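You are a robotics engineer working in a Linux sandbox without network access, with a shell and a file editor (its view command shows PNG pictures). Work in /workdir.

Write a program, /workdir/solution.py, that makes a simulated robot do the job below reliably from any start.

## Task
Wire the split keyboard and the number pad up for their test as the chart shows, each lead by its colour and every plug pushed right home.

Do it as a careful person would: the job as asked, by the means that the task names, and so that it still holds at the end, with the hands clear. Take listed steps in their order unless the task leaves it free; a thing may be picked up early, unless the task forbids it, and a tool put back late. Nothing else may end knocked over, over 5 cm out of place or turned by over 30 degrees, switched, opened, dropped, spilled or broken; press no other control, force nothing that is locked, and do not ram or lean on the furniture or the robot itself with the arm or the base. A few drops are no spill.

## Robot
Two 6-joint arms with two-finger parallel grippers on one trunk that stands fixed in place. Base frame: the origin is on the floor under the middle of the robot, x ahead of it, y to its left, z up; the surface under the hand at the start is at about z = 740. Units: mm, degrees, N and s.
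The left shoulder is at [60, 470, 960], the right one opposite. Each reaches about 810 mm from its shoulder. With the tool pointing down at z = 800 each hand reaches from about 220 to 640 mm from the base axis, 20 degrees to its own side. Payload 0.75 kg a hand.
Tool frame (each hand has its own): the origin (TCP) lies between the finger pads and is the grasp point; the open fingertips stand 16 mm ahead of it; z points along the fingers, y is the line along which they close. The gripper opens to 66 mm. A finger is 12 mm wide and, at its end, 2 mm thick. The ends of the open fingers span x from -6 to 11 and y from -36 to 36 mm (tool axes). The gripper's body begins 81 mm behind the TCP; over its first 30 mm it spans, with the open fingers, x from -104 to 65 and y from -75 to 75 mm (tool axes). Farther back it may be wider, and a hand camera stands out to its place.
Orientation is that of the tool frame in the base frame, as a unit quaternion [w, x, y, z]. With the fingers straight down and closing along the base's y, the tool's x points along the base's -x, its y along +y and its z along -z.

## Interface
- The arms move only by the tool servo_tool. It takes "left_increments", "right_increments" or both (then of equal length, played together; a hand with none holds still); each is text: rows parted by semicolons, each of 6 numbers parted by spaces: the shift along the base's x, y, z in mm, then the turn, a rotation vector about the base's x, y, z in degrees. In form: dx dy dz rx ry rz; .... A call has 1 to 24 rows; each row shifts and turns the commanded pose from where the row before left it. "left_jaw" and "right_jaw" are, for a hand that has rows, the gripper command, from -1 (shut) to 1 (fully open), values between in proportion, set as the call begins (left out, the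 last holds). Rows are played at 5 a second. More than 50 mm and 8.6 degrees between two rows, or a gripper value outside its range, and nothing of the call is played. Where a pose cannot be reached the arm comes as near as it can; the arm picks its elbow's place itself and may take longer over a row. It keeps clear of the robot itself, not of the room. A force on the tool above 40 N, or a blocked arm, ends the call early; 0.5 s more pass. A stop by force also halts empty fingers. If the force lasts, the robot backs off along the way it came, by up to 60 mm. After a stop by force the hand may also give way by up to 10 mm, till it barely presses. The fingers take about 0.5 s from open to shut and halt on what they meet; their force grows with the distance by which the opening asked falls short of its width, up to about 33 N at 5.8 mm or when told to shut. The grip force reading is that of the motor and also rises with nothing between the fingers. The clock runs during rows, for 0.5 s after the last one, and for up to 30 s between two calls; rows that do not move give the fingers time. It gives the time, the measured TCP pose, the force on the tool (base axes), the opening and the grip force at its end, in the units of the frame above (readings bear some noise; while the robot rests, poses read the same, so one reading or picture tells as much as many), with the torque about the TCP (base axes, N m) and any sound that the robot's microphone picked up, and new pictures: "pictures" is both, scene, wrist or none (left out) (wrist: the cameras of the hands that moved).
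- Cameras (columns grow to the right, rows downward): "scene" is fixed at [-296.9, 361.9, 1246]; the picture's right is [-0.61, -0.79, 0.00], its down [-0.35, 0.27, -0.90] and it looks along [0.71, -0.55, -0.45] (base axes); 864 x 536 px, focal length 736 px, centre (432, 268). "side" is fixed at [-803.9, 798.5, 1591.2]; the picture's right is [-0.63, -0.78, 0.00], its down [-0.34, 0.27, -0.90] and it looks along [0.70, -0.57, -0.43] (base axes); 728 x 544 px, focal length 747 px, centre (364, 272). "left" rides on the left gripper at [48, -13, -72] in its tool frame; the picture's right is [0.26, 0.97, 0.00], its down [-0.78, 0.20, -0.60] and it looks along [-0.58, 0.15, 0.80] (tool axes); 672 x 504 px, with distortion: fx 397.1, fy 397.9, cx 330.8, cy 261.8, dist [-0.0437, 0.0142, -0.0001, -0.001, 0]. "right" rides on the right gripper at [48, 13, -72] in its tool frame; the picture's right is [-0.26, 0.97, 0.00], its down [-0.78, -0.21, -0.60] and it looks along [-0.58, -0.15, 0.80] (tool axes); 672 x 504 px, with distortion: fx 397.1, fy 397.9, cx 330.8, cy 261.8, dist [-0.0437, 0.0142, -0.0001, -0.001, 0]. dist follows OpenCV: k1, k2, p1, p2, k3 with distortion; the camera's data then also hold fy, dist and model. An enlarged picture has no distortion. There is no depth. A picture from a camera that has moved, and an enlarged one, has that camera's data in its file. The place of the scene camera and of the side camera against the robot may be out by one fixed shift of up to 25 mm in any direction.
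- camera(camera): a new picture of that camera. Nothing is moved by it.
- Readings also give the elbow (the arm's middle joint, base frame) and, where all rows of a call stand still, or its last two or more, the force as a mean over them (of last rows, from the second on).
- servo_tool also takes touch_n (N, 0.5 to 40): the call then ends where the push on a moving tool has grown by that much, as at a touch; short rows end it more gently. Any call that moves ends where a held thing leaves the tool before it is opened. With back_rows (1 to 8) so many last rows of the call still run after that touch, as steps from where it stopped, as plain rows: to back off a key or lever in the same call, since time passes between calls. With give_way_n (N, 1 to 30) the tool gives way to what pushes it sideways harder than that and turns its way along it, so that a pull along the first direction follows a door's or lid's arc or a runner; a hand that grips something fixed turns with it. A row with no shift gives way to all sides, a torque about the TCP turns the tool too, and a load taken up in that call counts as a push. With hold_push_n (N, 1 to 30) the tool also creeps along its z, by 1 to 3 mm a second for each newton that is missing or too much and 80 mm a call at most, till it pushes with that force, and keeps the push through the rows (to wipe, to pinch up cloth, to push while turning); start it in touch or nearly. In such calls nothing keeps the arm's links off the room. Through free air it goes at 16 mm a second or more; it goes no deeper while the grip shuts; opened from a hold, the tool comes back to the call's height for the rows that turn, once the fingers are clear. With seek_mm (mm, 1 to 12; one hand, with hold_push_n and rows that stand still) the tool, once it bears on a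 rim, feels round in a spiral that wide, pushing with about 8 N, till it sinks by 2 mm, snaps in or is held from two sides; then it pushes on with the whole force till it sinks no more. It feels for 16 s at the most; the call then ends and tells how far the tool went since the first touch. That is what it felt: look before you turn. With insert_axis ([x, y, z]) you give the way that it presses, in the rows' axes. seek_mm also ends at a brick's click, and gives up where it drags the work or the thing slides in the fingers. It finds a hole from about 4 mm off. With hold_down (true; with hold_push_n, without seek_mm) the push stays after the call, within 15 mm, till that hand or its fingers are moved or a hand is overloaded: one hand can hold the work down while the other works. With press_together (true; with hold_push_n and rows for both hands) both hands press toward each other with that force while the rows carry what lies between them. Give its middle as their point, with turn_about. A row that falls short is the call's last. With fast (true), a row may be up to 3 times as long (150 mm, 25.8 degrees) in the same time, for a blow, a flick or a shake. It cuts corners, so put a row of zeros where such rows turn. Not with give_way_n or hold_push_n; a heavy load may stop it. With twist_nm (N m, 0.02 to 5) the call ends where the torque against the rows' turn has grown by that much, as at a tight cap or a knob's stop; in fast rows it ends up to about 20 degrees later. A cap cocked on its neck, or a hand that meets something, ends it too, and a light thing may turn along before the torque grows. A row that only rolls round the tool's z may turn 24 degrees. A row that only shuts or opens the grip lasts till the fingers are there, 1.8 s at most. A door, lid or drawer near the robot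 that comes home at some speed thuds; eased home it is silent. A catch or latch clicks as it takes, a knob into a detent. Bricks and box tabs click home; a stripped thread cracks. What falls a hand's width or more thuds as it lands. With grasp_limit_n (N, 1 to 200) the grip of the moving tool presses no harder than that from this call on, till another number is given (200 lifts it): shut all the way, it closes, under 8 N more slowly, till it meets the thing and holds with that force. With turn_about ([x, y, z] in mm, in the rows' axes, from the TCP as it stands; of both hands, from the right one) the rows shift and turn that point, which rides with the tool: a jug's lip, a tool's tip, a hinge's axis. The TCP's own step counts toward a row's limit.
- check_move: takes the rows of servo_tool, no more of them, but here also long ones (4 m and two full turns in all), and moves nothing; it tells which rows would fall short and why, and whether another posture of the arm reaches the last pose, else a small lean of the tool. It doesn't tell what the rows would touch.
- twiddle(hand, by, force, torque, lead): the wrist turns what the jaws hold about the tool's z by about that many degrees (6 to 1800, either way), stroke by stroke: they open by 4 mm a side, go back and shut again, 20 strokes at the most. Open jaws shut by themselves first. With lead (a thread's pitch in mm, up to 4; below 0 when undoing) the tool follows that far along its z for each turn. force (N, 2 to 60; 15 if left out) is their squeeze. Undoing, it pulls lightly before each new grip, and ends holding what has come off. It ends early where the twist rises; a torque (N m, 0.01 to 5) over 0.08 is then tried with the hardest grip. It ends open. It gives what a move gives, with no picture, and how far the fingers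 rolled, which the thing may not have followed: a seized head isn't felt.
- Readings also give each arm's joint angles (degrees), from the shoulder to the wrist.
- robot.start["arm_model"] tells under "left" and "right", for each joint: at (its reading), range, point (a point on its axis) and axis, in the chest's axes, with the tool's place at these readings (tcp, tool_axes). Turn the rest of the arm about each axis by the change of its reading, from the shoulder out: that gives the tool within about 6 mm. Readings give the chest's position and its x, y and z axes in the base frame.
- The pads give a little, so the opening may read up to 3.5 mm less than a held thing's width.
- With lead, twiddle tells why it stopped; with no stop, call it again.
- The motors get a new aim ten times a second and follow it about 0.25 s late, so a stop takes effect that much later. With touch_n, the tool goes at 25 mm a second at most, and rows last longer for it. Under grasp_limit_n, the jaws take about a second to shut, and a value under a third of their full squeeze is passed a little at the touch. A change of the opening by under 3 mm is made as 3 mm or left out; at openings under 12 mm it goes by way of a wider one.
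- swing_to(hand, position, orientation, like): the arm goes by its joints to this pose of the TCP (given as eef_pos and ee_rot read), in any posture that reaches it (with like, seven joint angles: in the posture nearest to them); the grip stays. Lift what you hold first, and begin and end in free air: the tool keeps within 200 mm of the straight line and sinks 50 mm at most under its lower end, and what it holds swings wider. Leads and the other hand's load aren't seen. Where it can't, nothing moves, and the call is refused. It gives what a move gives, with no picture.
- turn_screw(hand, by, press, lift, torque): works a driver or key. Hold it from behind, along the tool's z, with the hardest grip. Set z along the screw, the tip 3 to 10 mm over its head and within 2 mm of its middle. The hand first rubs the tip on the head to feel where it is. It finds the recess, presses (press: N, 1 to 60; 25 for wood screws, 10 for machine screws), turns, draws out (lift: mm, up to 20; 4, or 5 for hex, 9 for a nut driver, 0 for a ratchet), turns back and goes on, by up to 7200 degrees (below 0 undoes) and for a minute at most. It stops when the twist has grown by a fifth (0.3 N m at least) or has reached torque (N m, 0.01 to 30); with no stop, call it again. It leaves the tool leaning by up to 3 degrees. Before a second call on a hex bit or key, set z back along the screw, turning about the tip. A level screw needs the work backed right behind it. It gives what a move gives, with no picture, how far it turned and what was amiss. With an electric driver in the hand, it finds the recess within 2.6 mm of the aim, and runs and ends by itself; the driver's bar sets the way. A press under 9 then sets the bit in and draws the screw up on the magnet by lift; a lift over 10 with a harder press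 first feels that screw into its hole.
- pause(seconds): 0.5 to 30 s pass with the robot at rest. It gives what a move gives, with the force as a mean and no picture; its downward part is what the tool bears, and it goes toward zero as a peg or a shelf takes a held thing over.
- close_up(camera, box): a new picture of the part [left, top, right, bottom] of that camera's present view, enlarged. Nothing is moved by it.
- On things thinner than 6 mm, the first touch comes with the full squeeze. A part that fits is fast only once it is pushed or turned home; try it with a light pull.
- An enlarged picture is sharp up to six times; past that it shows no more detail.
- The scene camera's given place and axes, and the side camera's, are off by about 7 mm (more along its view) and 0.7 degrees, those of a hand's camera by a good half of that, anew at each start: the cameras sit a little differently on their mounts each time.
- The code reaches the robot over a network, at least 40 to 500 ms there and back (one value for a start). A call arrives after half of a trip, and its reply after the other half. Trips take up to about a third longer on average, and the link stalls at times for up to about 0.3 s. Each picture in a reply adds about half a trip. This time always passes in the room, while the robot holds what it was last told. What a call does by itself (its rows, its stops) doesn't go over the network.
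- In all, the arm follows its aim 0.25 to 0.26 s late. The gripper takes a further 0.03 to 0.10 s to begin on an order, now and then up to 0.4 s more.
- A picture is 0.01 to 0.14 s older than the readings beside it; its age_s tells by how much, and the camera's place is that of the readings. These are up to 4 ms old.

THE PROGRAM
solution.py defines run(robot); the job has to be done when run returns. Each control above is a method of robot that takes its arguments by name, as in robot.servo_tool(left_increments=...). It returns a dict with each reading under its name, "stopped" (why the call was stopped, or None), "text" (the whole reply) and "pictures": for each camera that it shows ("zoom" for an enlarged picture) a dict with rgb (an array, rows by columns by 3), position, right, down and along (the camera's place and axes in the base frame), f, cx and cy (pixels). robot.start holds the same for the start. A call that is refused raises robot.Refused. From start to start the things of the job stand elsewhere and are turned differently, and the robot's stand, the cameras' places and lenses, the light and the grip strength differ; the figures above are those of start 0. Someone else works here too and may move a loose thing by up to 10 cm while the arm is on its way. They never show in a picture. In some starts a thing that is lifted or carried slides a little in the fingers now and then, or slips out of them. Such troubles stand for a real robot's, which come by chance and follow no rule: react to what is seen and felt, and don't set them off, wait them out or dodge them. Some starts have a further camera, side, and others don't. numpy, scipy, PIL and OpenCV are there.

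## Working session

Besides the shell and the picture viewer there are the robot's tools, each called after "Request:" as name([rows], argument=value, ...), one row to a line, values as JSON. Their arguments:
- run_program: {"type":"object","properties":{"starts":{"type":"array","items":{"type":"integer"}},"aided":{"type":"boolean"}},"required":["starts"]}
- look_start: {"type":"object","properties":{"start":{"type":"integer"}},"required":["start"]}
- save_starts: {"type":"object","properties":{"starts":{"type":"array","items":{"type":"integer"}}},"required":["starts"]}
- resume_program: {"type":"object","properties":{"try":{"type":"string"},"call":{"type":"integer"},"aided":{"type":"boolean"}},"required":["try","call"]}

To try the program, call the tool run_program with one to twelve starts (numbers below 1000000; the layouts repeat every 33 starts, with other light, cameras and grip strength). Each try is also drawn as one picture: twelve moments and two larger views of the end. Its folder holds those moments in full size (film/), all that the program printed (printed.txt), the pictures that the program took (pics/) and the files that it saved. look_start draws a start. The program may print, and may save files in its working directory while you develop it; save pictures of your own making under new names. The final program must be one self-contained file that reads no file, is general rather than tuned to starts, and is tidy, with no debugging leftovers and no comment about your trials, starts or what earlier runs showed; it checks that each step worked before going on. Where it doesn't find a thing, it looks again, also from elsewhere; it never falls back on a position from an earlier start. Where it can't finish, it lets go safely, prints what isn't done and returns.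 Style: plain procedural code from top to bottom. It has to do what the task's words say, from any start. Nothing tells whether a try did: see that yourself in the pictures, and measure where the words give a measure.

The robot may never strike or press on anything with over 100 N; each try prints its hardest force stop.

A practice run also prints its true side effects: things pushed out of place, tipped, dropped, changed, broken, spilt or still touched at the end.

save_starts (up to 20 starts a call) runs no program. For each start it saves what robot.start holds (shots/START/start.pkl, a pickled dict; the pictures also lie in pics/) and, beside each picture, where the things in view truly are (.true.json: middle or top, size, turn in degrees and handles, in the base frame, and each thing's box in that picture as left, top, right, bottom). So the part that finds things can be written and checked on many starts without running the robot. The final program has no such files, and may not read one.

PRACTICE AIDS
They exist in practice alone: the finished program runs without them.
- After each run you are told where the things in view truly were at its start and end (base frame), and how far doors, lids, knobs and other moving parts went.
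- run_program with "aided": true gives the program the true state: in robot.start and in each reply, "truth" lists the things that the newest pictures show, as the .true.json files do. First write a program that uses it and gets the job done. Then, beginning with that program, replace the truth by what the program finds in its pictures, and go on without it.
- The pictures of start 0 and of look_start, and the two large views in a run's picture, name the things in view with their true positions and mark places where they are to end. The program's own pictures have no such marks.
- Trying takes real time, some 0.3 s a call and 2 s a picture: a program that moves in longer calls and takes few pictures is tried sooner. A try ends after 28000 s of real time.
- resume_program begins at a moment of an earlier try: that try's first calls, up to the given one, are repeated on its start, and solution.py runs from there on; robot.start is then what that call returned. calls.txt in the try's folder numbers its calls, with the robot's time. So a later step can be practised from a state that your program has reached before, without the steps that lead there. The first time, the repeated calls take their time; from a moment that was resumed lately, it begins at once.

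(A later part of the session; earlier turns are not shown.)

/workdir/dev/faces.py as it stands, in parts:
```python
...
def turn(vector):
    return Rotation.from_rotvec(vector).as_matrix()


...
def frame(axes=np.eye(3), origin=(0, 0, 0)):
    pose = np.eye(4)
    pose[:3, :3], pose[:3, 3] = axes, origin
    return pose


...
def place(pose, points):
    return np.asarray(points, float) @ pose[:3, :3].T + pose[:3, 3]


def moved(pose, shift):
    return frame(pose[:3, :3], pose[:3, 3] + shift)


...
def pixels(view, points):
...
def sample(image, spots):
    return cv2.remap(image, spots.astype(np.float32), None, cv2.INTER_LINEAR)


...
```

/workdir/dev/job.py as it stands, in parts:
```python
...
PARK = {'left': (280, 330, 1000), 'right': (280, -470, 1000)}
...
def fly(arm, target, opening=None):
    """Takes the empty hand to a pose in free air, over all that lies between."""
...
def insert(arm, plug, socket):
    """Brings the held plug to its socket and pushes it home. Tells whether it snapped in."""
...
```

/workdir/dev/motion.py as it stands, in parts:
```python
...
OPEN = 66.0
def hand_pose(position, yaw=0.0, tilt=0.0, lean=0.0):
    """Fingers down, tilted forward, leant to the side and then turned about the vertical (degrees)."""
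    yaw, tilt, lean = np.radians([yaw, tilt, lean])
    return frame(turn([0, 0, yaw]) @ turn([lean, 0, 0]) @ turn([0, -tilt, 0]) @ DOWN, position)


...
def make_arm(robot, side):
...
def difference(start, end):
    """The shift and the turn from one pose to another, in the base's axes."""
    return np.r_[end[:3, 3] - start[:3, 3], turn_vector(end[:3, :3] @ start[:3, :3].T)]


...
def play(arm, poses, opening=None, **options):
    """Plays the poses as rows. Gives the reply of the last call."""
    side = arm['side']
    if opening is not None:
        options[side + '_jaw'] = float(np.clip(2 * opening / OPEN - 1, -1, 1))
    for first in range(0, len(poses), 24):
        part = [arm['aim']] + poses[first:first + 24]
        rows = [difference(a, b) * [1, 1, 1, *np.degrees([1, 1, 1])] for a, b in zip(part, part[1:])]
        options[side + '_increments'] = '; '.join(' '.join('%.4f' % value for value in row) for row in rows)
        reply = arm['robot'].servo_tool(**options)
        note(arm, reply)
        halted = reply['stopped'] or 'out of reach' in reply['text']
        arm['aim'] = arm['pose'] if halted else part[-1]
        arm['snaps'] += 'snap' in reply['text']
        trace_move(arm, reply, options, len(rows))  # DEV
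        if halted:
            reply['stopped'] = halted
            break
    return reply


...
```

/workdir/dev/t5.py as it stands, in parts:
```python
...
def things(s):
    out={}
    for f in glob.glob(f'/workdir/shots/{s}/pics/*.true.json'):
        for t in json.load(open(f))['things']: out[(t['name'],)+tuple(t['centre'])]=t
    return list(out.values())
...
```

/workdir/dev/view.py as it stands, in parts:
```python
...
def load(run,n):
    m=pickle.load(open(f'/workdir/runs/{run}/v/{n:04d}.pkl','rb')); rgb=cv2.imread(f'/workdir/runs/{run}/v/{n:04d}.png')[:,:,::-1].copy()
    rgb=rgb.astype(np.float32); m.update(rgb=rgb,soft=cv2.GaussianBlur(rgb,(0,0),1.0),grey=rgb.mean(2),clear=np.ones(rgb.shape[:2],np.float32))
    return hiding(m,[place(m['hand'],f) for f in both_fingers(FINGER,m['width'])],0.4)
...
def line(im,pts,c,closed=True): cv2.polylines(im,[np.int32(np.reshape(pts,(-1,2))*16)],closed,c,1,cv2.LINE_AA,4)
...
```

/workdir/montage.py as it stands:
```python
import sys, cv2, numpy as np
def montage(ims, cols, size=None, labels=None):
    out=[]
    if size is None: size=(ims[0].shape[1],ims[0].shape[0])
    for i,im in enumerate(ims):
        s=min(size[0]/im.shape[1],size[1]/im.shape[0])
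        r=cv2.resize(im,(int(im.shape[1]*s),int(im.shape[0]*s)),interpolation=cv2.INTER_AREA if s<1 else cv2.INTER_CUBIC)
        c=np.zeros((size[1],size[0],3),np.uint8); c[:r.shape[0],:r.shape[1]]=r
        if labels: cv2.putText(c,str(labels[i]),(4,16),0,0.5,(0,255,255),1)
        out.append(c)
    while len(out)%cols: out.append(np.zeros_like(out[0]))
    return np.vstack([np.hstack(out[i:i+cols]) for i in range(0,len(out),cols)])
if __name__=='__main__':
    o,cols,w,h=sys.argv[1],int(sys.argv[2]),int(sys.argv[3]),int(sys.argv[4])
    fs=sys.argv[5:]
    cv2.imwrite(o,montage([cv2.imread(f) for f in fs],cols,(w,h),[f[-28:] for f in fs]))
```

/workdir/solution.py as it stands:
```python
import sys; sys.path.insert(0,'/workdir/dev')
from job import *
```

View /workdir/runs/015_start19/film.png

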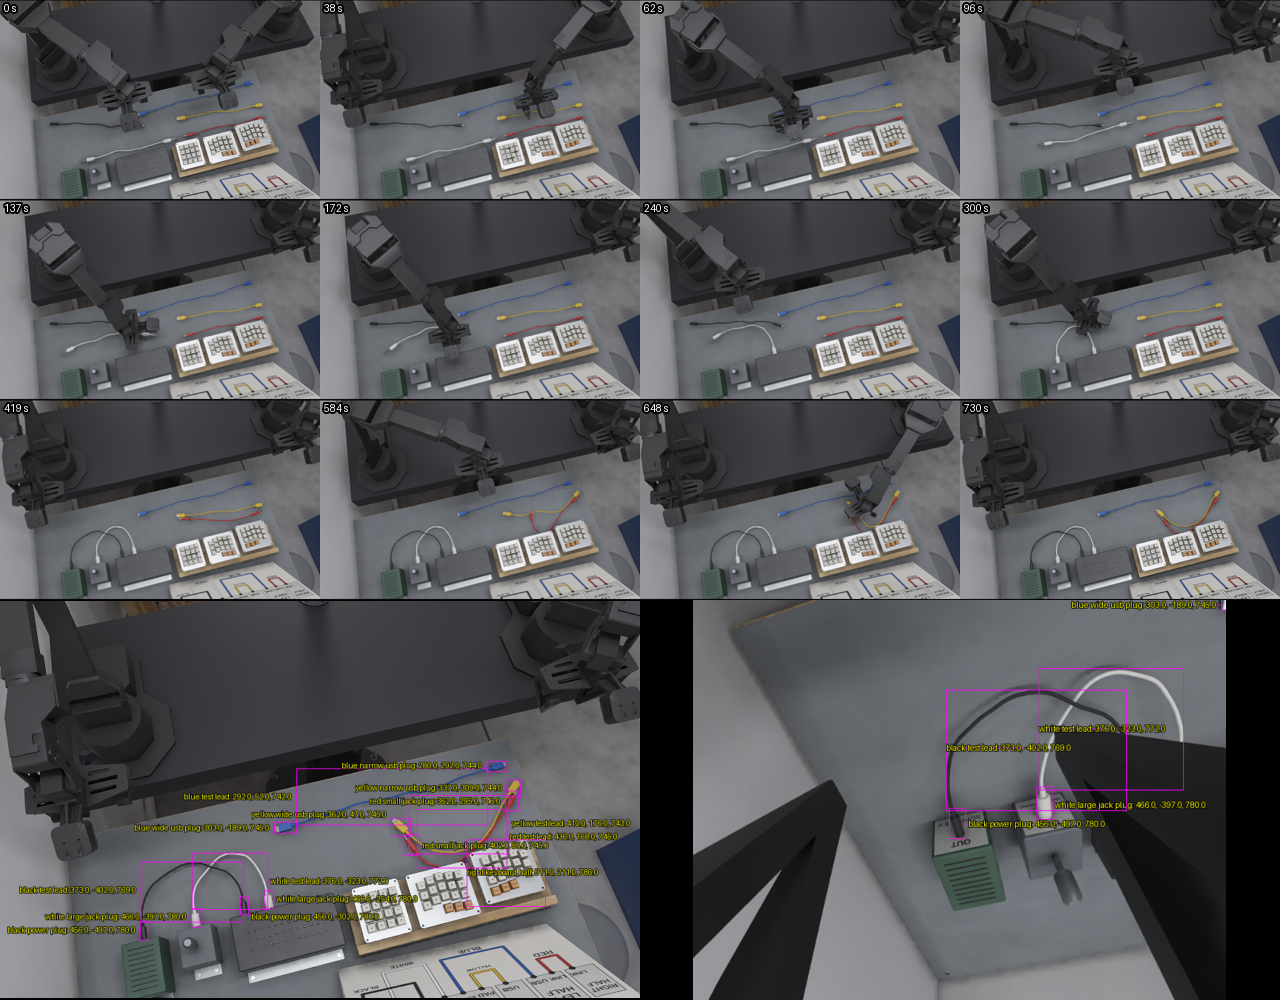

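```bash
cd /workdir; awk '/CHECKPOINT 199/{p=1} p{print; n++} n>40{exit}' runs/015_start2/out.txt | cut -c1-260 | sed 's/np.float64//g; s/array//g'; echo; awk '/CHECKPOINT 296/{p=1} p{print; n++} n>40{exit}' runs/015_start2/out.txt | cut -c1-260 | sed 's/np.float64//g; s/array//g' | tail -22
```

```text
CHECKPOINT 199 black tester
    #200 r 7 at [ 269.9 -289.3 1004.1] aim [1.67 1.97 5.31] F [-1. -0. -3.] w 65.50  t272/437
overview 271.43 -290 [([ 472.84, -467.21,  160.  ]), ([ 486.21, -371.57,  170.  ])] 2
    #202 r 9 at [ 476.3 -475.   879.2] aim [ 3.08 -0.15 -2.3 ] F [-4.  0.  1.] w 65.50  t274/441
    #204 r 4 at [ 495.  -369.   881.1] aim [4.88 0.81 4.99] F [-12.  -2.   1.] w 65.80  t276/444
    #206 r 10 at [ 275.7 -108.9 1001.9] aim [-1.    2.23  3.78] F [-4. -8. -3.] w 65.50  t279/448
overview 271.43 -110 [([ 497.57, -154.21,  100.  ])] 4
    #208 r 8 at [ 494.1 -172.6  881.5] aim [0.48 3.84 3.34] F [-10.  -7.   1.] w 65.50  t282/452
    #210 r 11 at [ 277.2 -468.2 1014. ] aim [-2.72 -2.26 -1.31] F [6. 2. 2.] w 65.50  t285/455
overview 271.43 -470 [([ 486., -434.,  180.])] 5
    #212 r 8 at [ 489.  -432.6  874.1] aim [ 2.68 -0.07  1.68] F [-9. -0.  1.] w 65.50  t288/459
    #214 r 10 at [ 235.4 -292.2 1010.5] aim [-4.34  1.67 -1.66] F [5. 4. 1.] w 65.50  t291/462
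overview 181.43 -290 [([ 246., -116.,   90.]), ([ 472.84, -469.21,  160.  ]), ([ 136.84, -545.21,  160.  ]), ([ 497.57, -468.21,  100.  ])] 14
    #216 r 7 at [ 238.9 -133.   878.4] aim [-2.64  2.28 -2.93] F [ 1. -1.  3.] w 65.50  t294/466
   candidate power [ 244.89 -119.13  722.06   -2.01    0.26   88.61] 0.50
   candidate power [ 246.73 -150.99  715.88    6.52    4.81  -82.22] 0.24
   candidate power [ 242.86 -115.38  741.07  -10.22   -7.53   88.55] 0.81
   candidate power [ 242.51 -146.4   745.48    3.96    1.82  -85.64] 0.22
PLUG black power [ 242.86 -115.38  741.07  -10.22   -7.53   88.55] 0.81 tester row 470.20 crowd 0.00
    #219 r 21 at [ 244.5 -148.5  784.5] aim [-2.47  0.28 -2.67] F [1. 2. 4.] w 44.50  t300/474
    #221 r 18 at [ 276.6 -290.5 1002.6] aim [2.2  1.12 3.87] F [-2.  0. -4.] w 65.50  t305/480
overview 271.43 -290 [([ 486.21, -371.57,  170.  ]), ([ 476.21, -467.57,  170.  ])] 3
    #223 r 8 at [ 491.2 -376.9  873.2] aim [1.98 2.06 1.75] F [-7. -3.  1.] w 65.50  t308/484
    #225 r 4 at [ 488.1 -470.   887.5] aim [ 0.98 -0.33  9.09] F [11.  1. -1.] w 65.50  t309/487
    #227 r 12 at [ 270.3 -107.6 1000.8] aim [-0.96  2.01  3.79] F [-4. -9. -3.] w 65.50  t313/491
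overview 271.43 -110 [([ 497.57, -208.21,  100.  ])] 6
    #229 r 9 at [ 496.9 -226.2  885.3] aim [-2.7   3.7  -0.26] F [-2. -0.  2.] w 65.50  t316/495
    #231 r 10 at [ 272.9 -470.4 1009.8] aim [-3.15  0.57 -3.04] F [6. 2. 2.] w 65.50  t319/499
overview 271.43 -470 [([ 486., -434.,  180.])] 7
    #233 r 8 at [ 490.1 -429.9  875.5] aim [ 0.28  3.36 -1.04] F [-10.  -1.   2.] w 65.50  t322/502
    #235 r 10 at [ 235.2 -290.9 1005.2] aim [-7.07  0.84 -0.43] F [6. 3. 2.] w 65.50  t325/506
overview 181.43 -290 [([ 246., -116.,   90.]), ([ 478.84, -471.21,  160.  ]), ([ 136.84, -541.21,  160.  ]), ([ 486.21, -373.57,  170.  ])] 16
    #237 r 7 at [ 235.8 -134.1  882.1] aim [-2.67  3.09 -4.06] F [0. 0. 2.] w 65.50  t327/510
   candidate power [ 244.94 -120.97  723.07    3.      0.63   89.58] 0.52
   candidate power [ 246.63 -150.95  719.77    4.13   -2.43  -83.12] 0.26
   candidate power [ 243.76 -116.22  735.87   -2.53    2.62   88.39] 0.70
   candidate power [ 242.99 -149.09  738.59    2.37    6.1   -89.  ] 0.34
PLUG black power [ 243.76 -116.22  735.87   -2.53    2.62   88.39] 0.70 tester row 470.21 crowd 0.00
DRAW OUT 42 right ((0.03501092313502479), ((59.0146406442789), (-36.582730561064075), (0.0)))
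    #240 r 20 at [ 244.7 -162.6  797.2] aim [-2.61  2.97 -3.8 ] F [1. 2. 3.] w 44.50  t333/516
    #242 r 17 at [ 276.6 -286.9 1005.2] aim [-0.22  0.29  3.36] F [-0. -0. -5.] w 65.50  t337/521

eased [  4.13   1.06 -42.98   0.48  -1.03  -1.2 ]
    #310 r 4 at [ 242.6 -465.4  792.3] aim [-0.7   1.35  0.71] F [2. 1. 1.] w 0.00  t444/625
gripped 0.00 [-16.82  -0.86  58.99   5.13  16.57  -2.33]
    #311 r 2 at [ 242.5 -465.5  792.3] aim [0. 0. 0.] F [2. 1. 0.] w 0.00  right hand out of reach, approached as far as the arm can: row 1 (row 1: the arm would mee t445/625
    #312 r 2 at [ 241.9 -465.3  792.4] aim [ 0.6 -0.2 -0.1] F [-1.  0.  1.] w 24.00  t447/626
    #313 r 6 at [ 239.7 -446.3  864.1] aim [3.64 4.09 3.5 ] F [-1. -2. -6.] w 24.00  t448/627
    #314 r 16 at [ 271.4 -470.1  995.9] aim [2.57 0.15 4.2 ] F [-4.  0. -3.] w 66.00  t452/629
overview 271.43 -470 [([ 246., -500.,  -90.])] 2
    #316 r 4 at [ 242.  -487.9  886.4] aim [-1.27  0.29 -1.48] F [1. 2. 4.] w 66.00  t454/631
   candidate power [ 245.63 -500.69  741.55    3.22    5.23  -89.98] 0.72
   candidate power [ 246.32 -473.03  740.77  -16.76  -12.54   88.23] 0.50
   candidate power [ 245.77 -500.48  744.47    1.99    1.87  -90.32] 0.81
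   candidate power [ 246.05 -472.56  744.01    2.58    6.52   88.59] 0.57
PLUG black power [ 245.77 -500.48  744.47    1.99    1.87  -90.32] 0.81 supply row 470.71 crowd 0.00
DRAW OUT 42 right ((0.039159838004175586), ((45.202095721477185), (34.703711357199104), (0.0)))
    #319 r 20 at [ 246.1 -456.   808.2] aim [-1.57  0.83 -2.66] F [2. 0. 3.] w 45.00  t460/636
   candidate power [ 242.31 -501.54  743.66   -9.26    1.52  -90.14] 0.78
   candidate power [ 242.24 -474.19  740.19   -0.82    8.51   89.48] 0.61
    #321 r 2 at [ 244.1 -458.3  791.5] aim [0. 0. 0.] F [1. 2. 4.] w 17.00  right hand out of reach, approached as far as the arm can: row 1 (row 1: the arm would mee t462/638
    #322 r 2 at [ 243.9 -458.4  791.4] aim [0. 0. 0.] F [1. 1. 4.] w 17.00  right hand out of reach, approached as far as the arm can: row 1 (row 1: the arm would mee t463/638
    #323 r 8 at [ 243.8 -458.4  791.4] aim [0. 0. 0.] F [1. 1. 4.] w 17.00  right hand out of reach, approached as far as the arm can: row 1 (row 1: the arm would mee t464/639
down [ -4.57   1.46 -37.57  -0.06   0.1   -0.04]
```

```bash
cd /workdir; awk '/CHECKPOINT 65/{p=1} p{print; n++} n>45{exit}' runs/015_start26/out.txt | cut -c1-200 | sed 's/np.float64//g; s/array//g'; ls runs/015_start26/v | head -60 | tr '\n' ' '
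```

```text
CHECKPOINT 65 white tester
    #66 r 13 at [ 273.6 -107.6  994.3] aim [-1.07  4.39  1.88] F [-4. -8. -3.] w 66.00  t89/124
overview 267.99 -110 [([ 365.57, -132.21,  100.  ]), ([ 408.79, -356.84,   70.  ]), ([482., -40., 180.]), ([ 482.21, -331.57,  170.  ])] 3
    #68 r 5 at [ 363.1 -147.2  885.9] aim [4.04 2.81 0.73] F [-8. -6. -0.] w 66.00  t92/127
   candidate large jack [ 373.31 -131.62  744.49    8.37    6.82   96.78] 0.36
   candidate large jack [ 376.64 -159.3   744.24   -6.26    7.93  -82.33] 0.34
    #70 r 9 at [ 401.1 -369.3  887.9] aim [-0.73  0.93 -5.07] F [0. 0. 2.] w 66.00  t94/132
    #72 r 11 at [441.2 -38.9 873. ] aim [5.38 1.51 3.16] F [-7. -9.  0.] w 66.00  t98/137
    #74 r 10 at [ 496.9 -335.3  890.8] aim [ 1.27 -0.35 -2.45] F [-2. -0.  1.] w 66.00  t101/141
    #76 r 8 at [ 269.3 -290.3 1009.9] aim [-1.24  0.87 -2.95] F [6. 4. 0.] w 66.00  t104/145
overview 267.99 -290 [([ 363.57, -122.21,  100.  ]), ([ 482.21, -313.57,  170.  ]), ([ 482.84, -417.21,  160.  ])] 12
    #78 r 7 at [ 356.4 -138.3  877.4] aim [ 2.14  2.04 -6.09] F [-0. -0.  3.] w 66.00  t106/149
   candidate large jack [ 373.39 -132.09  746.27   -1.67    7.99   94.45] 0.39
   candidate large jack [ 376.03 -160.02  747.13    0.53   -5.18  -84.72] 0.39
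    #80 r 9 at [ 492.7 -318.3  881.8] aim [ 1.79 -0.07 -3.4 ] F [2. 0. 3.] w 66.00  t110/153
    #82 r 4 at [ 491.2 -422.8  885.9] aim [3.63 0.55 6.06] F [10.  2. -2.] w 66.00  t111/156
    #84 r 8 at [ 280.8 -467.8 1011.7] aim [ 0.63 -2.91 -5.24] F [5. 1. 2.] w 66.00  t114/160
    #85 l 7 at [270.1  69.1 991.5] aim [ 0.32 -2.47 -4.91] F [-4.  9. -3.] w 66.00  t116/162
overview 267.99 70 [([493.57, -62.21, 100.  ])] 18
    #87 l 7 at [ 277.8  329.4 1007.3] aim [ 0.68  2.19 -7.81] F [ 5. -4.  1.] w 66.00  t119/166
    #88 r 13 at [491.6 -79.1 872.6] aim [2.48 6.07 2.4 ] F [-10.  -8.   0.] w 66.00  t122/169
    #90 r 9 at [274.5   8.4 905.7] aim [1.37 1.57 2.58] F [ -8. -15.  -0.] w 66.00  t126/173
overview 177.99 -110 [([491.21, -78.84, 110.  ]), ([ 371.57, -128.21,  100.  ]), ([493.57,  55.79, 100.  ]), ([480.,  58., 180.]), ([480., -76., 180.])] 27
    #92 r 9 at [493.3 -92.4 880.4] aim [4.26 3.79 7.92] F [9. 7. 1.] w 66.00  t128/177
   candidate large jack [538.85 -98.58 786.94  -6.18  -9.28 -91.14] 0.29
   candidate large jack [548.57 -79.47 748.12   4.87   1.66  90.51] 0.27
    #94 r 9 at [ 373.3 -135.   884. ] aim [ 1.38  2.9  -1.46] F [1. 1. 2.] w 66.00  t132/180
   candidate large jack [ 373.16 -132.15  746.37    3.21   15.3    94.03] 0.34
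   candidate large jack [ 376.36 -160.44  744.42   -0.68   -3.37  -84.15] 0.28
    #96 r 11 at [ 282.2 -470.9 1014.8] aim [-0.32 -0.06 -6.7 ] F [6. 0. 2.] w 66.00  t135/186
    #97 l 10 at [447.7  45.6 867. ] aim [ 3.15 -0.72 -4.71] F [ 0. -0.  3.] w 66.00  t138/188
    #99 l 4 at [480.1  63.1 884.1] aim [ 3.55 -1.39 -0.15] F [-13.  12.  -1.] w 66.00  t140/191
    #101 l 10 at [ 291.2  324.6 1021.7] aim [ 0.49  1.62 -5.44] F [ 5. -5.  1.] w 66.00  t143/196
    #102 r 13 at [484.  -69.5 874. ] aim [2.8  2.43 1.28] F [-6. -5.  2.] w 66.00  t147/199
    #104 r 13 at [ 275.7 -470.8 1013.7] aim [ 0.79 -1.1  -4.94] F [5. 1. 2.] w 66.00  t150/204
overview 267.99 -470 [] 32
    #106 r 6 at [ 230.3 -288.3  995.1] aim [ 1.5   4.84 -2.31] F [-4. -5. -3.] w 66.00  t153/208
overview 177.99 -290 [] 37
    #108 r 9 at [ 265.5 -570.2 1003.8] aim [0. 0. 0.] F [-1.  1.  1.] w 66.00  stopped in row 9 (right hand): the force on the tool passed its limit at 47 N (the reading t156/211
overview 267.99 -600 [] 40
    #110 r 4 at [ 282.1 -472.4  996.6] aim [-0.7   2.91 -1.18] F [ 0. -1.  2.] w 66.00  t158/214
    #111 l 4 at [268.8 226.6 995.3] aim [ 0.85 -1.73 -3.84] F [-3.  6. -2.] w 66.00  t160/216
overview 267.99 230 [([482.21,  78.43, 170.  ])] 44
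    #113 l 10 at [490.7  68.5 897.2] aim [1.23 1.6  1.19] F [-8.  6.  0.] w 66.00  t163/220
    #115 l 8 at [225.   76.6 999. ] aim [-0.81  1.42  4.09] F [ 4. -9.  1.] w 66.00  t166/224
overview 177.99 70 [([ 482.21, -103.57,  170.  ]), ([493.57,  33.79, 100.  ])] 48
0002.pkl 0002.png 0004.pkl 0004.png 0006.pkl 0006.png 0008.pkl 0008.png 0010.pkl 0010.png 0013.pkl 0013.png 0016.pkl 0016.png 0024.pkl 0024.png 0025.pkl 0025.png 0027.pkl 0027.png 0033.pkl 0033.png 0034.pkl 0034.png 0036.pkl 0036.png 0037.pkl 0037.png 0040.pkl 0040.png 0046.pkl 0046.png 0047.pkl 0047.png 0049.pkl 0049.png 0050.pkl 0050.png 0052.pkl 0052.png 0053.pkl 0053.png 0055.pkl 0055.png 0056.pkl 0056.png 0058.pkl 0058.png 0059.pkl 0059.png 0061.pkl 0061.png 0062.pkl 0062.png 0064.pkl 0064.png 0065.pkl 0065.png 0067.pkl 0067.png 
```

```bash
cd /workdir; ls runs/015_start2; grep -n -i -m3 'would meet' -r runs/015_start2/calls.txt runs/015_start2/printed.txt | cut -c1-600; grep -h 'passed its limit' runs/015_start*/out.txt | cut -c1-120; python dev/view.py 015_26:67,69 015_2:217,218,220,320 3 500
```

```text
calls.txt
cp_0074_white_tester.pkl
cp_0129_enter.pkl
cp_0146_white_microphone.pkl
cp_0183_enter.pkl
cp_0199_black_tester.pkl
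cp_0296_black_supply.pkl
film
film.png
marks.pkl
out.txt
pics
printed.txt
solution.py
v
    #142 r 14 at [ 438.9 -252.5  791.4] aim [0. 0. 0.] F [-0. -0. -2.] w 13.60  stopped in row 13 (right hand): the forc
    #143 r 5 at [ 435.2 -252.6  793. ] aim [0. 0. 0.] F [-6. -2.  0.] w 13.60  stopped in row 5 (right hand): the force 
    #397 r 8 at [ 274.6 -569.3 1000.5] aim [0. 0. 0.] F [ 2. -0.  3.] w 65.60  stopped in row 8 (right hand): the force 
    #401 r 4 at [ 233.5 -573.   997.3] aim [0. 0. 0.] F [2. 1. 2.] w 65.60  stopped in row 4 (right hand): the force on 
    #108 r 9 at [ 265.5 -570.2 1003.8] aim [0. 0. 0.] F [-1.  1.  1.] w 66.00  stopped in row 9 (right hand): the force 
    #178 r 8 at [ 289.3 -573.3  999.8] aim [0. 0. 0.] F [ 5. -0.  0.] w 65.50  stopped in row 3 (right hand): the force 
    #197 r 11 at [ 347.8 -573.9  949.9] aim [0. 0. 0.] F [ 7. -2.  1.] w 65.50  stopped in row 6 (right hand): the force
    #305 r 9 at [ 264.9 -572.3  998.6] aim [0. 0. 0.] F [0. 0. 1.] w 66.00  stopped in row 9 (right hand): the force on 
    #330 r 5 at [ 241.3 -573.4  999.5] aim [0. 0. 0.] F [0. 1. 1.] w 66.00  stopped in row 5 (right hand): the force on 
    #431 r 8 at [ 288.6 -573.5 1001.6] aim [0. 0. 0.] F [ 5. -1.  1.] w 65.50  stopped in row 2 (right hand): the force 
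    #441 r 5 at [ 238.  -571.  1000.3] aim [0. 0. 0.] F [-3.  4.  2.] w 65.50  stopped in row 5 (right hand): the force 
    #495 r 8 at [ 291.9 -573.3 1002.9] aim [0. 0. 0.] F [ 4. -0.  1.] w 65.70  stopped in row 3 (right hand): the force 
    #499 r 7 at [ 182.8 -573.2  930.3] aim [0. 0. 0.] F [-2.  3.  0.] w 65.70  stopped in row 6 (right hand): the force 
    #517 r 4 at [ 486.  -443.8  878.4] aim [0. 0. 0.] F [ 2. -1.  2.] w 65.20  stopped in row 4 (right hand): the force 
    #521 r 9 at [ 277.7 -574.   996.4] aim [0. 0. 0.] F [ 6. -1. -1.] w 65.80  stopped in row 3 (right hand): the force 
```

View /workdir/tmp/m.png

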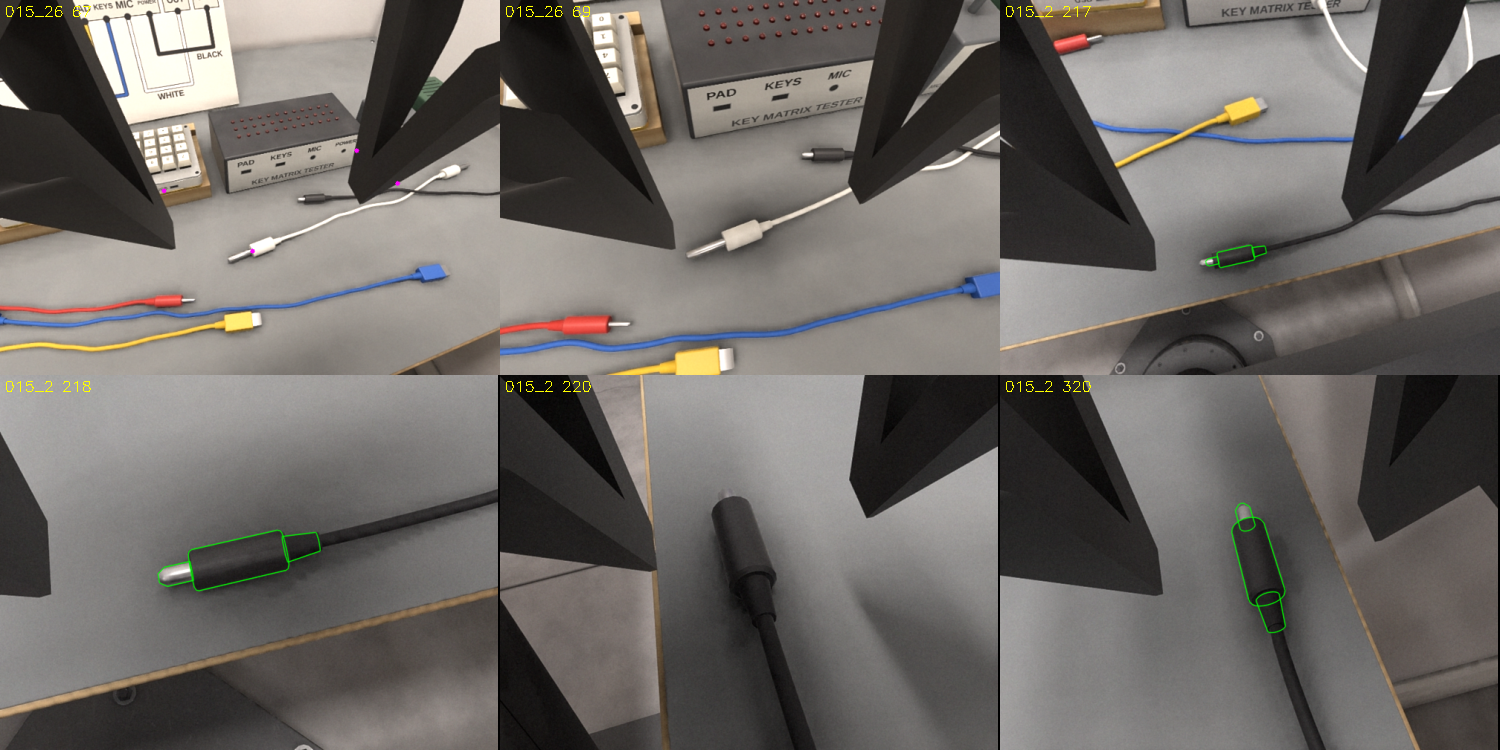

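View /workdir/runs/015_start26/film.png

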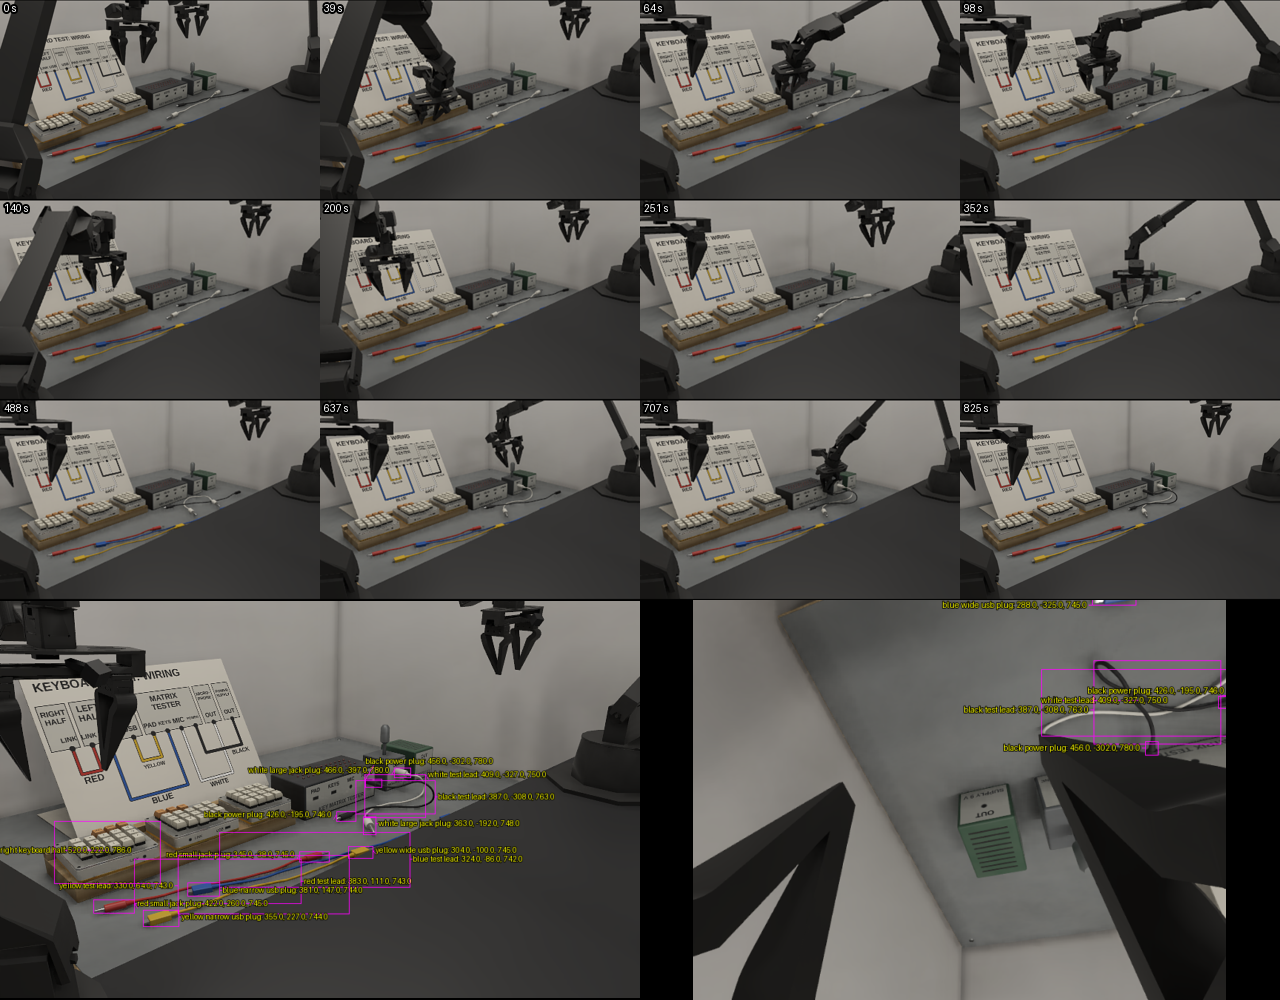

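```bash
cd /workdir; cat dev/t5.py | head -14; cat dev/experiment.py; python - <<'E'
import sys; sys.path.insert(0,'/workdir/dev')
import json,glob,numpy as np
for s in range(33):
    T={}
    for f in glob.glob(f'/workdir/shots/{s}/pics/*.true.json'):
        d=json.load(open(f)); d=d if isinstance(d,list) else d.get('things',d)
        for t in d:
            key=(t['name'],tuple(np.round(t.get('middle',t.get('top')))))
            T[key]=t
    pl=sorted([(k[1][0],k[1][1],k[0].split()[0]) for k in T if 'plug' in k[0]])
    lh=[k[1] for k in T if 'left keyboard' in k[0]]
    print(s,'lh',[ (int(a),int(b)) for a,b,c in lh],len(pl),'near',[(int(x),int(y),c) for x,y,c in pl if x<285],'ymin',int(min(p[1] for p in pl)),'ymax',int(max(p[1] for p in pl)))
E
```

```text
import sys,json,glob; sys.path.insert(0,'/workdir/dev')
from lib import *
def things(s):
    out={}
    for f in glob.glob(f'/workdir/shots/{s}/pics/*.true.json'):
        for t in json.load(open(f))['things']: out[(t['name'],)+tuple(t['centre'])]=t
    return list(out.values())
def ok(a,T,q0):
    q,e=ik(a,T,q0); 
    return e<0.1 and abs(q[4])>np.radians(12) and q[1]<np.radians(68)
if __name__=='__main__':
  for s in range(33):
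    S=pickle.load(open(f'/workdir/shots/{s}/start.pkl','rb')); th=things(s)
    kb=[t for t in th if t['name']=='left keyboard half']
from job import *
def run(robot):
    robot=Spy(robot)
    arms={s:make_arm(robot,s) for s in ('left','right')}
    job={'arms':arms}
    P={'right half':(449,218,780),'left half':(470,75,780),'number pad':(465,-48,780),'tester':(470,-230,780),'microphone':(470,-397,780),'supply':(470,-495,780)}
    for name,p in P.items():
        p=np.array(p,float); arm=take_arm(job,'left' if p[1]>0 else 'right')
        for tag,off,tilt,yaw in (('A',(-75,0,75),20,0),('B',(-130,0,55),48,0),('C',(-100,-70 if p[1]<0 else 70,70),32,25 if p[1]<0 else -25)):
            fly(arm,hand_pose(p+off,yaw,tilt),OPEN); v=look(arm); mark(v,'calib',name=name,tag_=tag,p=p,zoom=1)
            face,q,found=seek_face(v,name,frame(origin=p),(35,35,25)); say(name,tag,six(face),q)
            mark(v,'face',name=name,pose=face)
            z={'tester':1.5,'microphone':3.5,'supply':3.5}.get(name,2.2)
            v=look(arm,face[:3,3],z); mark(v,'calib',name=name,tag_=tag,p=face,zoom=z)
            if tag!='C':
                for label,(kind,across) in FACES[name]['sockets'].items():
                    v=look(arm,place(face,spot(across*(0.96 if name=='tester' else 1),-4)),6); mark(v,'calib',name=name,tag_=tag,p=face,zoom=6,label=label)AttributeError: 'NoneType' object has no attribute 'rint'

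The above exception was the direct cause of the following exception:

Traceback (most recent call last):
  File "<stdin>", line 8, in <module>
TypeError: loop of ufunc does not support argument 0 of type NoneType which has no callable rint method
```

```bash
cd /workdir; python - <<'E'
import sys; sys.path.insert(0,'/workdir/dev')
from t5 import things
import numpy as np
print(things(0)[:2])
for s in range(33):
    th=things(s)
    pl=sorted([(t['centre'][0],t['centre'][1],t['name'].split()[0]) for t in th if 'plug' in t['name']])
    lh=[t['centre'] for t in th if 'left keyboard' in t['name']]
    print(s,'lh',[ (int(a),int(b)) for a,b,c in lh],len(pl),'near',[(int(x),int(y),c) for x,y,c in pl if x<285],'ymin',int(min(p[1] for p in pl)),'ymax',int(max(p[1] for p in pl)))
E
```

```text
[{'name': 'red test lead', 'centre': [428.0, 57.0, 743.0], 'corners': [[449.0, -72.0, 745.0], [408.0, 185.0, 745.0], [408.0, 185.0, 745.0], [449.0, -72.0, 745.0]], 'top_z': 746.0, 'box': [192, 164, 493, 198]}, {'name': 'red small jack plug', 'centre': [404.0, 209.0, 745.0], 'size': [11.0, 11.0, 52.0], 'yaw': 9.0, 'tilt': 90, 'foot_top_z': [739.0, 752.0], 'box': [492, 191, 549, 207]}]
0 lh [(522, 25)] 9 near [(271, 155, 'blue'), (278, 219, 'yellow')] ymin -583 ymax 219
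1 lh [(522, 75)] 10 near [(249, -420, 'black'), (250, -67, 'black'), (276, -350, 'blue')] ymin -440 ymax 296
2 lh [(515, 75)] 10 near [(241, -131, 'black'), (243, -485, 'black')] ymin -536 ymax 276
3 lh [(522, 75)] 10 near [] ymin -550 ymax 280
4 lh [(569, 19)] 10 near [] ymin -574 ymax 218
5 lh [] 10 near [(219, -179, 'blue'), (226, 233, 'yellow'), (254, -542, 'black'), (256, 302, 'blue'), (279, -95, 'yellow')] ymin -542 ymax 302
6 lh [(555, 73)] 10 near [] ymin -544 ymax 279
7 lh [(516, 82)] 10 near [(261, 219, 'blue'), (275, -262, 'blue')] ymin -577 ymax 267
8 lh [(506, 69)] 10 near [(258, 125, 'blue'), (281, 215, 'yellow')] ymin -551 ymax 264
9 lh [(611, 75)] 10 near [] ymin -594 ymax 281
10 lh [(546, 75)] 10 near [] ymin -555 ymax 292
11 lh [(572, 25)] 10 near [] ymin -613 ymax 226
12 lh [(500, 77)] 10 near [] ymin -553 ymax 259
13 lh [(521, 72)] 10 near [(256, -184, 'blue'), (264, 212, 'yellow'), (277, -421, 'white'), (278, 298, 'blue')] ymin -573 ymax 299
14 lh [(511, 73)] 10 near [(242, -260, 'blue'), (250, 222, 'blue')] ymin -574 ymax 300
15 lh [(517, 81)] 10 near [(259, 303, 'blue')] ymin -587 ymax 303
16 lh [(498, 76)] 10 near [(263, -213, 'blue'), (274, 269, 'blue')] ymin -552 ymax 284
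17 lh [(514, 72)] 10 near [(241, 143, 'blue'), (269, -338, 'blue')] ymin -576 ymax 297
18 lh [(570, 70)] 10 near [] ymin -547 ymax 273
19 lh [(522, 75)] 10 near [(257, -558, 'black'), (280, 292, 'blue')] ymin -558 ymax 297
20 lh [(522, 75)] 10 near [(269, -227, 'blue'), (273, 255, 'blue')] ymin -566 ymax 283
21 lh [(514, 74)] 10 near [(284, -376, 'blue')] ymin -508 ymax 220
22 lh [(519, 82)] 10 near [(262, 219, 'yellow')] ymin -573 ymax 288
23 lh [(515, 73)] 10 near [] ymin -559 ymax 295
24 lh [(522, 25)] 10 near [(269, -503, 'white'), (269, 191, 'blue')] ymin -619 ymax 242
25 lh [] 10 near [(247, -66, 'black'), (275, -419, 'black')] ymin -458 ymax 286
26 lh [(522, 75)] 10 near [] ymin -587 ymax 260
27 lh [(522, 75)] 10 near [(280, -534, 'black')] ymin -534 ymax 273
28 lh [(495, 74)] 10 near [(243, -348, 'blue'), (252, 267, 'yellow'), (265, 131, 'blue')] ymin -561 ymax 267
29 lh [] 10 near [(248, -346, 'blue'), (261, 135, 'blue')] ymin -593 ymax 297
30 lh [(453, 74)] 10 near [(203, -220, 'blue'), (230, 261, 'blue'), (240, -117, 'black'), (259, -470, 'black'), (267, 284, 'yellow'), (283, -47, 'yellow')] ymin -548 ymax 284
31 lh [(545, 25)] 10 near [] ymin -541 ymax 191
32 lh [(499, 76)] 9 near [(246, -116, 'black'), (256, 294, 'blue')] ymin -549 ymax 294
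```

```bash
cd /workdir; cat > dev/experiment.py <<'E'
from job import *
def run(robot):
    robot=Spy(robot)
    arms={s:make_arm(robot,s) for s in ('left','right')}
    for side,arm in arms.items(): fly(arm,hand_pose(PARK[side]),OPEN)
    first=True
    for side,y in (('right',-480),('right',-200),('left',200)):
        arm=arms[side]
        for yaw,tilt,lean in ((-90,20,0),(90,20,0),(-90,0,0),(45,20,0),(-45,20,0),(0,20,0),(0,35,0),(0,0,0),(0,-15,0)):
            start=hand_pose((330,y,755),yaw,tilt,lean)
            poses=[arm['aim'],moved(start,(0,0,150)),start]+[moved(start,(-10*k,0,0)) for k in range(1,17)]
            rows=[difference(a,b)*[1,1,1,*np.degrees([1,1,1])] for a,b in zip(poses,poses[1:])]
            r=robot.check_move(**{side+'_increments':'; '.join(' '.join('%.3f'%v for v in row) for row in rows)})
            say(side,y,yaw,tilt,lean,r['text'][:1500 if first else 330].replace('\n',' | ')); first=False
E
echo "import sys; sys.path.insert(0,'/workdir/dev'); from experiment import *" > solution.py
```

```text
(no output)
```

Request:
run_program(starts=[30])

```text
start 30: the program ran to its end; ended at 20 s after 29 calls; force stops 0; side effects: none; picture: runs/016_start30/film.png
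truly, at the start (base frame, mm): red test lead middle [361.0, 13.0, 743.0]; red small jack plug middle [405.0, 160.0, 745.0], turned -17.0 degrees; red small jack plug middle [318.0, -135.0, 745.0], turned 164.0 degrees; blue test lead middle [216.0, 21.0, 742.0]; blue narrow usb plug middle [230.0, 261.0, 744.0], turned -3.0 degrees; blue wide usb plug middle [203.0, -220.0, 745.0], turned 177.0 degrees; yellow test lead middle [275.0, 119.0, 743.0]; yellow narrow usb plug middle [267.0, 284.0, 744.0], turned 3.0 degrees; yellow wide usb plug middle [283.0, -47.0, 745.0], turned -177.0 degrees; white test lead middle [364.0, -386.0, 743.0]; white large jack plug middle [326.0, -223.0, 747.0], turned 13.0 degrees; white large jack plug middle [403.0, -548.0, 747.0], turned -167.0 degrees; black test lead middle [249.0, -294.0, 743.0]; black power plug middle [240.0, -117.0, 746.0], turned 3.0 degrees; black power plug middle [259.0, -470.0, 746.0], turned -177.0 degrees; left keyboard half middle [453.0, 74.0, 786.0], turned 84.0 degrees
truly, at the end (base frame, mm): red test lead middle [361.0, 13.0, 743.0]; red small jack plug middle [405.0, 160.0, 745.0], turned -17.0 degrees; red small jack plug middle [318.0, -135.0, 745.0], turned 164.0 degrees; blue test lead middle [216.0, 21.0, 742.0]; blue narrow usb plug middle [230.0, 261.0, 744.0], turned -3.0 degrees; blue wide usb plug middle [203.0, -220.0, 745.0], turned 177.0 degrees; yellow test lead middle [275.0, 119.0, 743.0]; yellow narrow usb plug middle [267.0, 284.0, 744.0], turned 3.0 degrees; yellow wide usb plug middle [283.0, -47.0, 745.0], turned -177.0 degrees; white test lead middle [364.0, -386.0, 743.0]; white large jack plug middle [326.0, -223.0, 747.0], turned 13.0 degrees; white large jack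 plug middle [403.0, -548.0, 747.0], turned -167.0 degrees; black test lead middle [249.0, -294.0, 743.0]; black power plug middle [240.0, -117.0, 746.0], turned 3.0 degrees; black power plug middle [259.0, -470.0, 746.0], turned -177.0 degrees; right keyboard half middle [452.0, 227.0, 785.0], turned 89.0 degrees
```

```bash
cd /workdir; grep -v '^    #' runs/016_start30/out.txt | head -1;  grep -v '^    #' runs/016_start30/out.txt | tail -n +2 | cut -c1-250
```

```text
right -480 -90 20 0 right hand would fall short: row 10, 11, 12, 13, 14, 15, 16, 17, 18 (row 10: the arm would meet the robot's body; short by 5.0 mm and 0.0 degrees; no clear posture reaches the last pose from here)
right -480 90 20 0 right hand would fall short: row 11, 12, 13, 14, 15, 16, 17, 18 (row 11: the arm would meet the robot's body; short by 12.0 mm and 0.0 degrees; no clear posture reaches the last pose from here)
right -480 -90 0 0 right hand would fall short: row 10, 11, 12, 13, 14, 15, 16, 17, 18 (row 10: the arm would meet the robot's body; short by 4.0 mm and 0.0 degrees; no clear posture reaches the last pose from here)
right -480 45 20 0 right hand would fall short: row 10, 11, 12, 13, 14, 15, 16, 17, 18 (row 10: the arm would meet the robot's body; short by 11.0 mm and 0.0 degrees; no clear posture reaches the last pose from here)
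right -480 -45 20 0 right hand would fall short: row 10, 11, 12, 13, 14, 15, 16, 17, 18 (row 10: the arm would meet the robot's body; short by 12.0 mm and 0.0 degrees; no clear posture reaches the last pose from here)
right -480 0 20 0 right hand would fall short: row 2, 3, 4, 5, 6, 7, 8, 9, 10, 11, 12, 13, 14, 15, 16, 17, 18 (row 2: the arm can't take that pose from this posture; short by 28.0 mm and 0.0 degrees; no clear posture reaches the last pose from here)
right -480 0 35 0 right hand would fall short: row 2, 3, 4, 5, 6, 7, 8, 9, 10, 11, 12, 13, 14, 15, 16, 17, 18 (row 2: the arm can't take that pose from this posture; short by 105.0 mm and 0.0 degrees; no clear posture reaches the last pose from here)
right -480 0 0 0 right hand would fall short: row 12, 13, 14, 15, 16, 17, 18 (row 12: the arm would meet the robot's body; short by 7.0 mm and 0.0 degrees; no clear posture reaches the last pose from here)
right -480 0 -15 0 right hand would fall short: row 15, 16, 17, 18 (row 15: the arm would meet the robot's body; short by 10.0 mm and 0.0 degrees; no clear posture reaches the last pose from here)
right -200 -90 20 0 right hand would fall short: row 10, 11, 12, 13, 14, 15, 16, 17, 18 (row 10: the arm would meet the robot's body; short by 5.0 mm and 0.0 degrees; no clear posture reaches the last pose from here)
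right -200 90 20 0 right hand would fall short: row 11, 12, 13, 14, 15, 16, 17, 18 (row 11: the arm would meet the robot's body; short by 12.0 mm and 0.0 degrees; no clear posture reaches the last pose from here)
right -200 -90 0 0 right hand would fall short: row 10, 11, 12, 13, 14, 15, 16, 17, 18 (row 10: the arm would meet the robot's body; short by 4.0 mm and 0.0 degrees; no clear posture reaches the last pose from here)
right -200 45 20 0 right hand would fall short: row 10, 11, 12, 13, 14, 15, 16, 17, 18 (row 10: the arm would meet the robot's body; short by 10.0 mm and 0.0 degrees; no clear posture reaches the last pose from here)
right -200 -45 20 0 right hand would fall short: row 10, 11, 12, 13, 14, 15, 16, 17, 18 (row 10: the arm would meet the robot's body; short by 12.0 mm and 0.0 degrees; no clear posture reaches the last pose from here)
right -200 0 20 0 right hand would fall short: row 9, 10, 11, 12, 13, 14, 15, 16, 17, 18 (row 9: the arm would meet the robot's body; short by 9.0 mm and 0.0 degrees; no clear posture reaches the last pose from here)
right -200 0 35 0 right hand would fall short: row 8, 9, 10, 11, 12, 13, 14, 15, 16, 17, 18 (row 8: the arm would meet the robot's body; short by 10.0 mm and 0.0 degrees; no clear posture reaches the last pose from here)
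right -200 0 0 0 right hand would fall short: row 12, 13, 14, 15, 16, 17, 18 (row 12: the arm would meet the robot's body; short by 6.0 mm and 0.0 degrees; no clear posture reaches the last pose from here)
right -200 0 -15 0 right hand would fall short: row 17, 18 (row 17: the arm would meet the robot's body; short by 13.0 mm and 0.0 degrees; no clear posture reaches the last pose from here)
left 200 -90 20 0 left hand would fall short: row 11, 12, 13, 14, 15, 16, 17, 18 (row 11: the arm would meet the robot's body; short by 11.0 mm and 0.0 degrees; no clear posture reaches the last pose from here)
left 200 90 20 0 left hand would fall short: row 10, 11, 12, 13, 14, 15, 16, 17, 18 (row 10: the arm would meet the robot's body; short by 6.0 mm and 0.0 degrees; no clear posture reaches the last pose from here)
left 200 -90 0 0 left hand would fall short: row 12, 13, 14, 15, 16, 17, 18 (row 12: the arm would meet the robot's body; short by 8.0 mm and 0.0 degrees; no clear posture reaches the last pose from here)
left 200 45 20 0 left hand would fall short: row 10, 11, 12, 13, 14, 15, 16, 17, 18 (row 10: the arm would meet the robot's body; short by 11.0 mm and 0.0 degrees; no clear posture reaches the last pose from here)
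left 200 -45 20 0 left hand would fall short: row 10, 11, 12, 13, 14, 15, 16, 17, 18 (row 10: the arm would meet the robot's body; short by 9.0 mm and 0.0 degrees; no clear posture reaches the last pose from here)
left 200 0 20 0 left hand would fall short: row 9, 10, 11, 12, 13, 14, 15, 16, 17, 18 (row 9: the arm would meet the robot's body; short by 9.0 mm and 0.0 degrees; no clear posture reaches the last pose from here)
left 200 0 35 0 left hand would fall short: row 8, 9, 10, 11, 12, 13, 14, 15, 16, 17, 18 (row 8: the arm would meet the robot's body; short by 10.0 mm and 0.0 degrees; no clear posture reaches the last pose from here)
left 200 0 0 0 left hand would fall short: row 15, 16, 17, 18 (row 15: the arm would meet the robot's body; short by 8.0 mm and 0.0 degrees; no clear posture reaches the last pose from here)
left 200 0 -15 0 left hand would fall short: row 16, 17, 18 (row 16: the arm would meet the robot's body; short by 4.0 mm and 0.0 degrees; no clear posture reaches the last pose from here)
```

```bash
cd /workdir; echo "import sys; sys.path.insert(0,'/workdir/dev'); from job import *" > solution.py; cat > dev/b1.py <<'E'
from view import *
v=load('015_start26',69)
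pose=frame(turn([0,0,np.radians(96)]),(373.3,-131.8,746))
for a in (-22,-14,-6):
    pts=place(pose,[(a,c,0) for c in np.arange(-13,13.1,1)])
    rgb=sample(v['rgb'],pixels(v,pts)[None])[0]
    print(a,'L',np.int32(rgb.mean(1))); print('  R-B',np.int32(rgb[:,0]-rgb[:,2]))
# table edges
ims=[]
for run,n in (('015_start26',105),('015_start26',69)):
    v=load(run,n); x,y=np.meshgrid(np.arange(650,150,-1),np.arange(-100,-800,-1),indexing='ij')
    im=sample(v['rgb'],pixels(v,np.stack([x,y,0*x+740],-1)))[:,:,::-1].astype(np.uint8).copy()
    for k in range(0,700,50): cv2.putText(im,str(-100-k),(k,490),0,0.4,(0,255,255)); cv2.line(im,(k,470),(k,480),(0,255,255))
    for k in range(0,500,50): cv2.putText(im,str(650-k),(0,k+4),0,0.4,(0,255,255))
    ims.append(im)
cv2.imwrite('/workdir/tmp/m.png',ims[0])
E
cd dev; python b1.py
```

```text
-22 L [ 56  54  50  47  44  61 133 132 136 140 143 146 146 146 145 141 139 136 128 121 110  62  42  46  50  54  59]
  R-B [ 5  5  5  4  6 11 20 22 21 22 22 21 21 21 20 18 20 20 18 18 15  7  4  3  4  4  5]
-14 L [ 57  53  47  47  42  67 139 138 140 142 143 146 149 152 149 146 144 141 135 127 119  80  43  48  51  57  58]
  R-B [ 6  5  6  4  6 13 21 23 22 21 22 22 21 21 21 20 20 20 20 19 15 10  4  4  4  4  4]
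-6 L [ 62  59  55  53  51  67 139 143 147 148 150 150 153 153 152 151 148 144 140 135 125  92  43  49  53  57  61]
  R-B [ 7  6  5  5  6 11 20 23 22 22 22 21 22 21 21 21 20 20 19 18 16 11  4  4  4  3  5]
```

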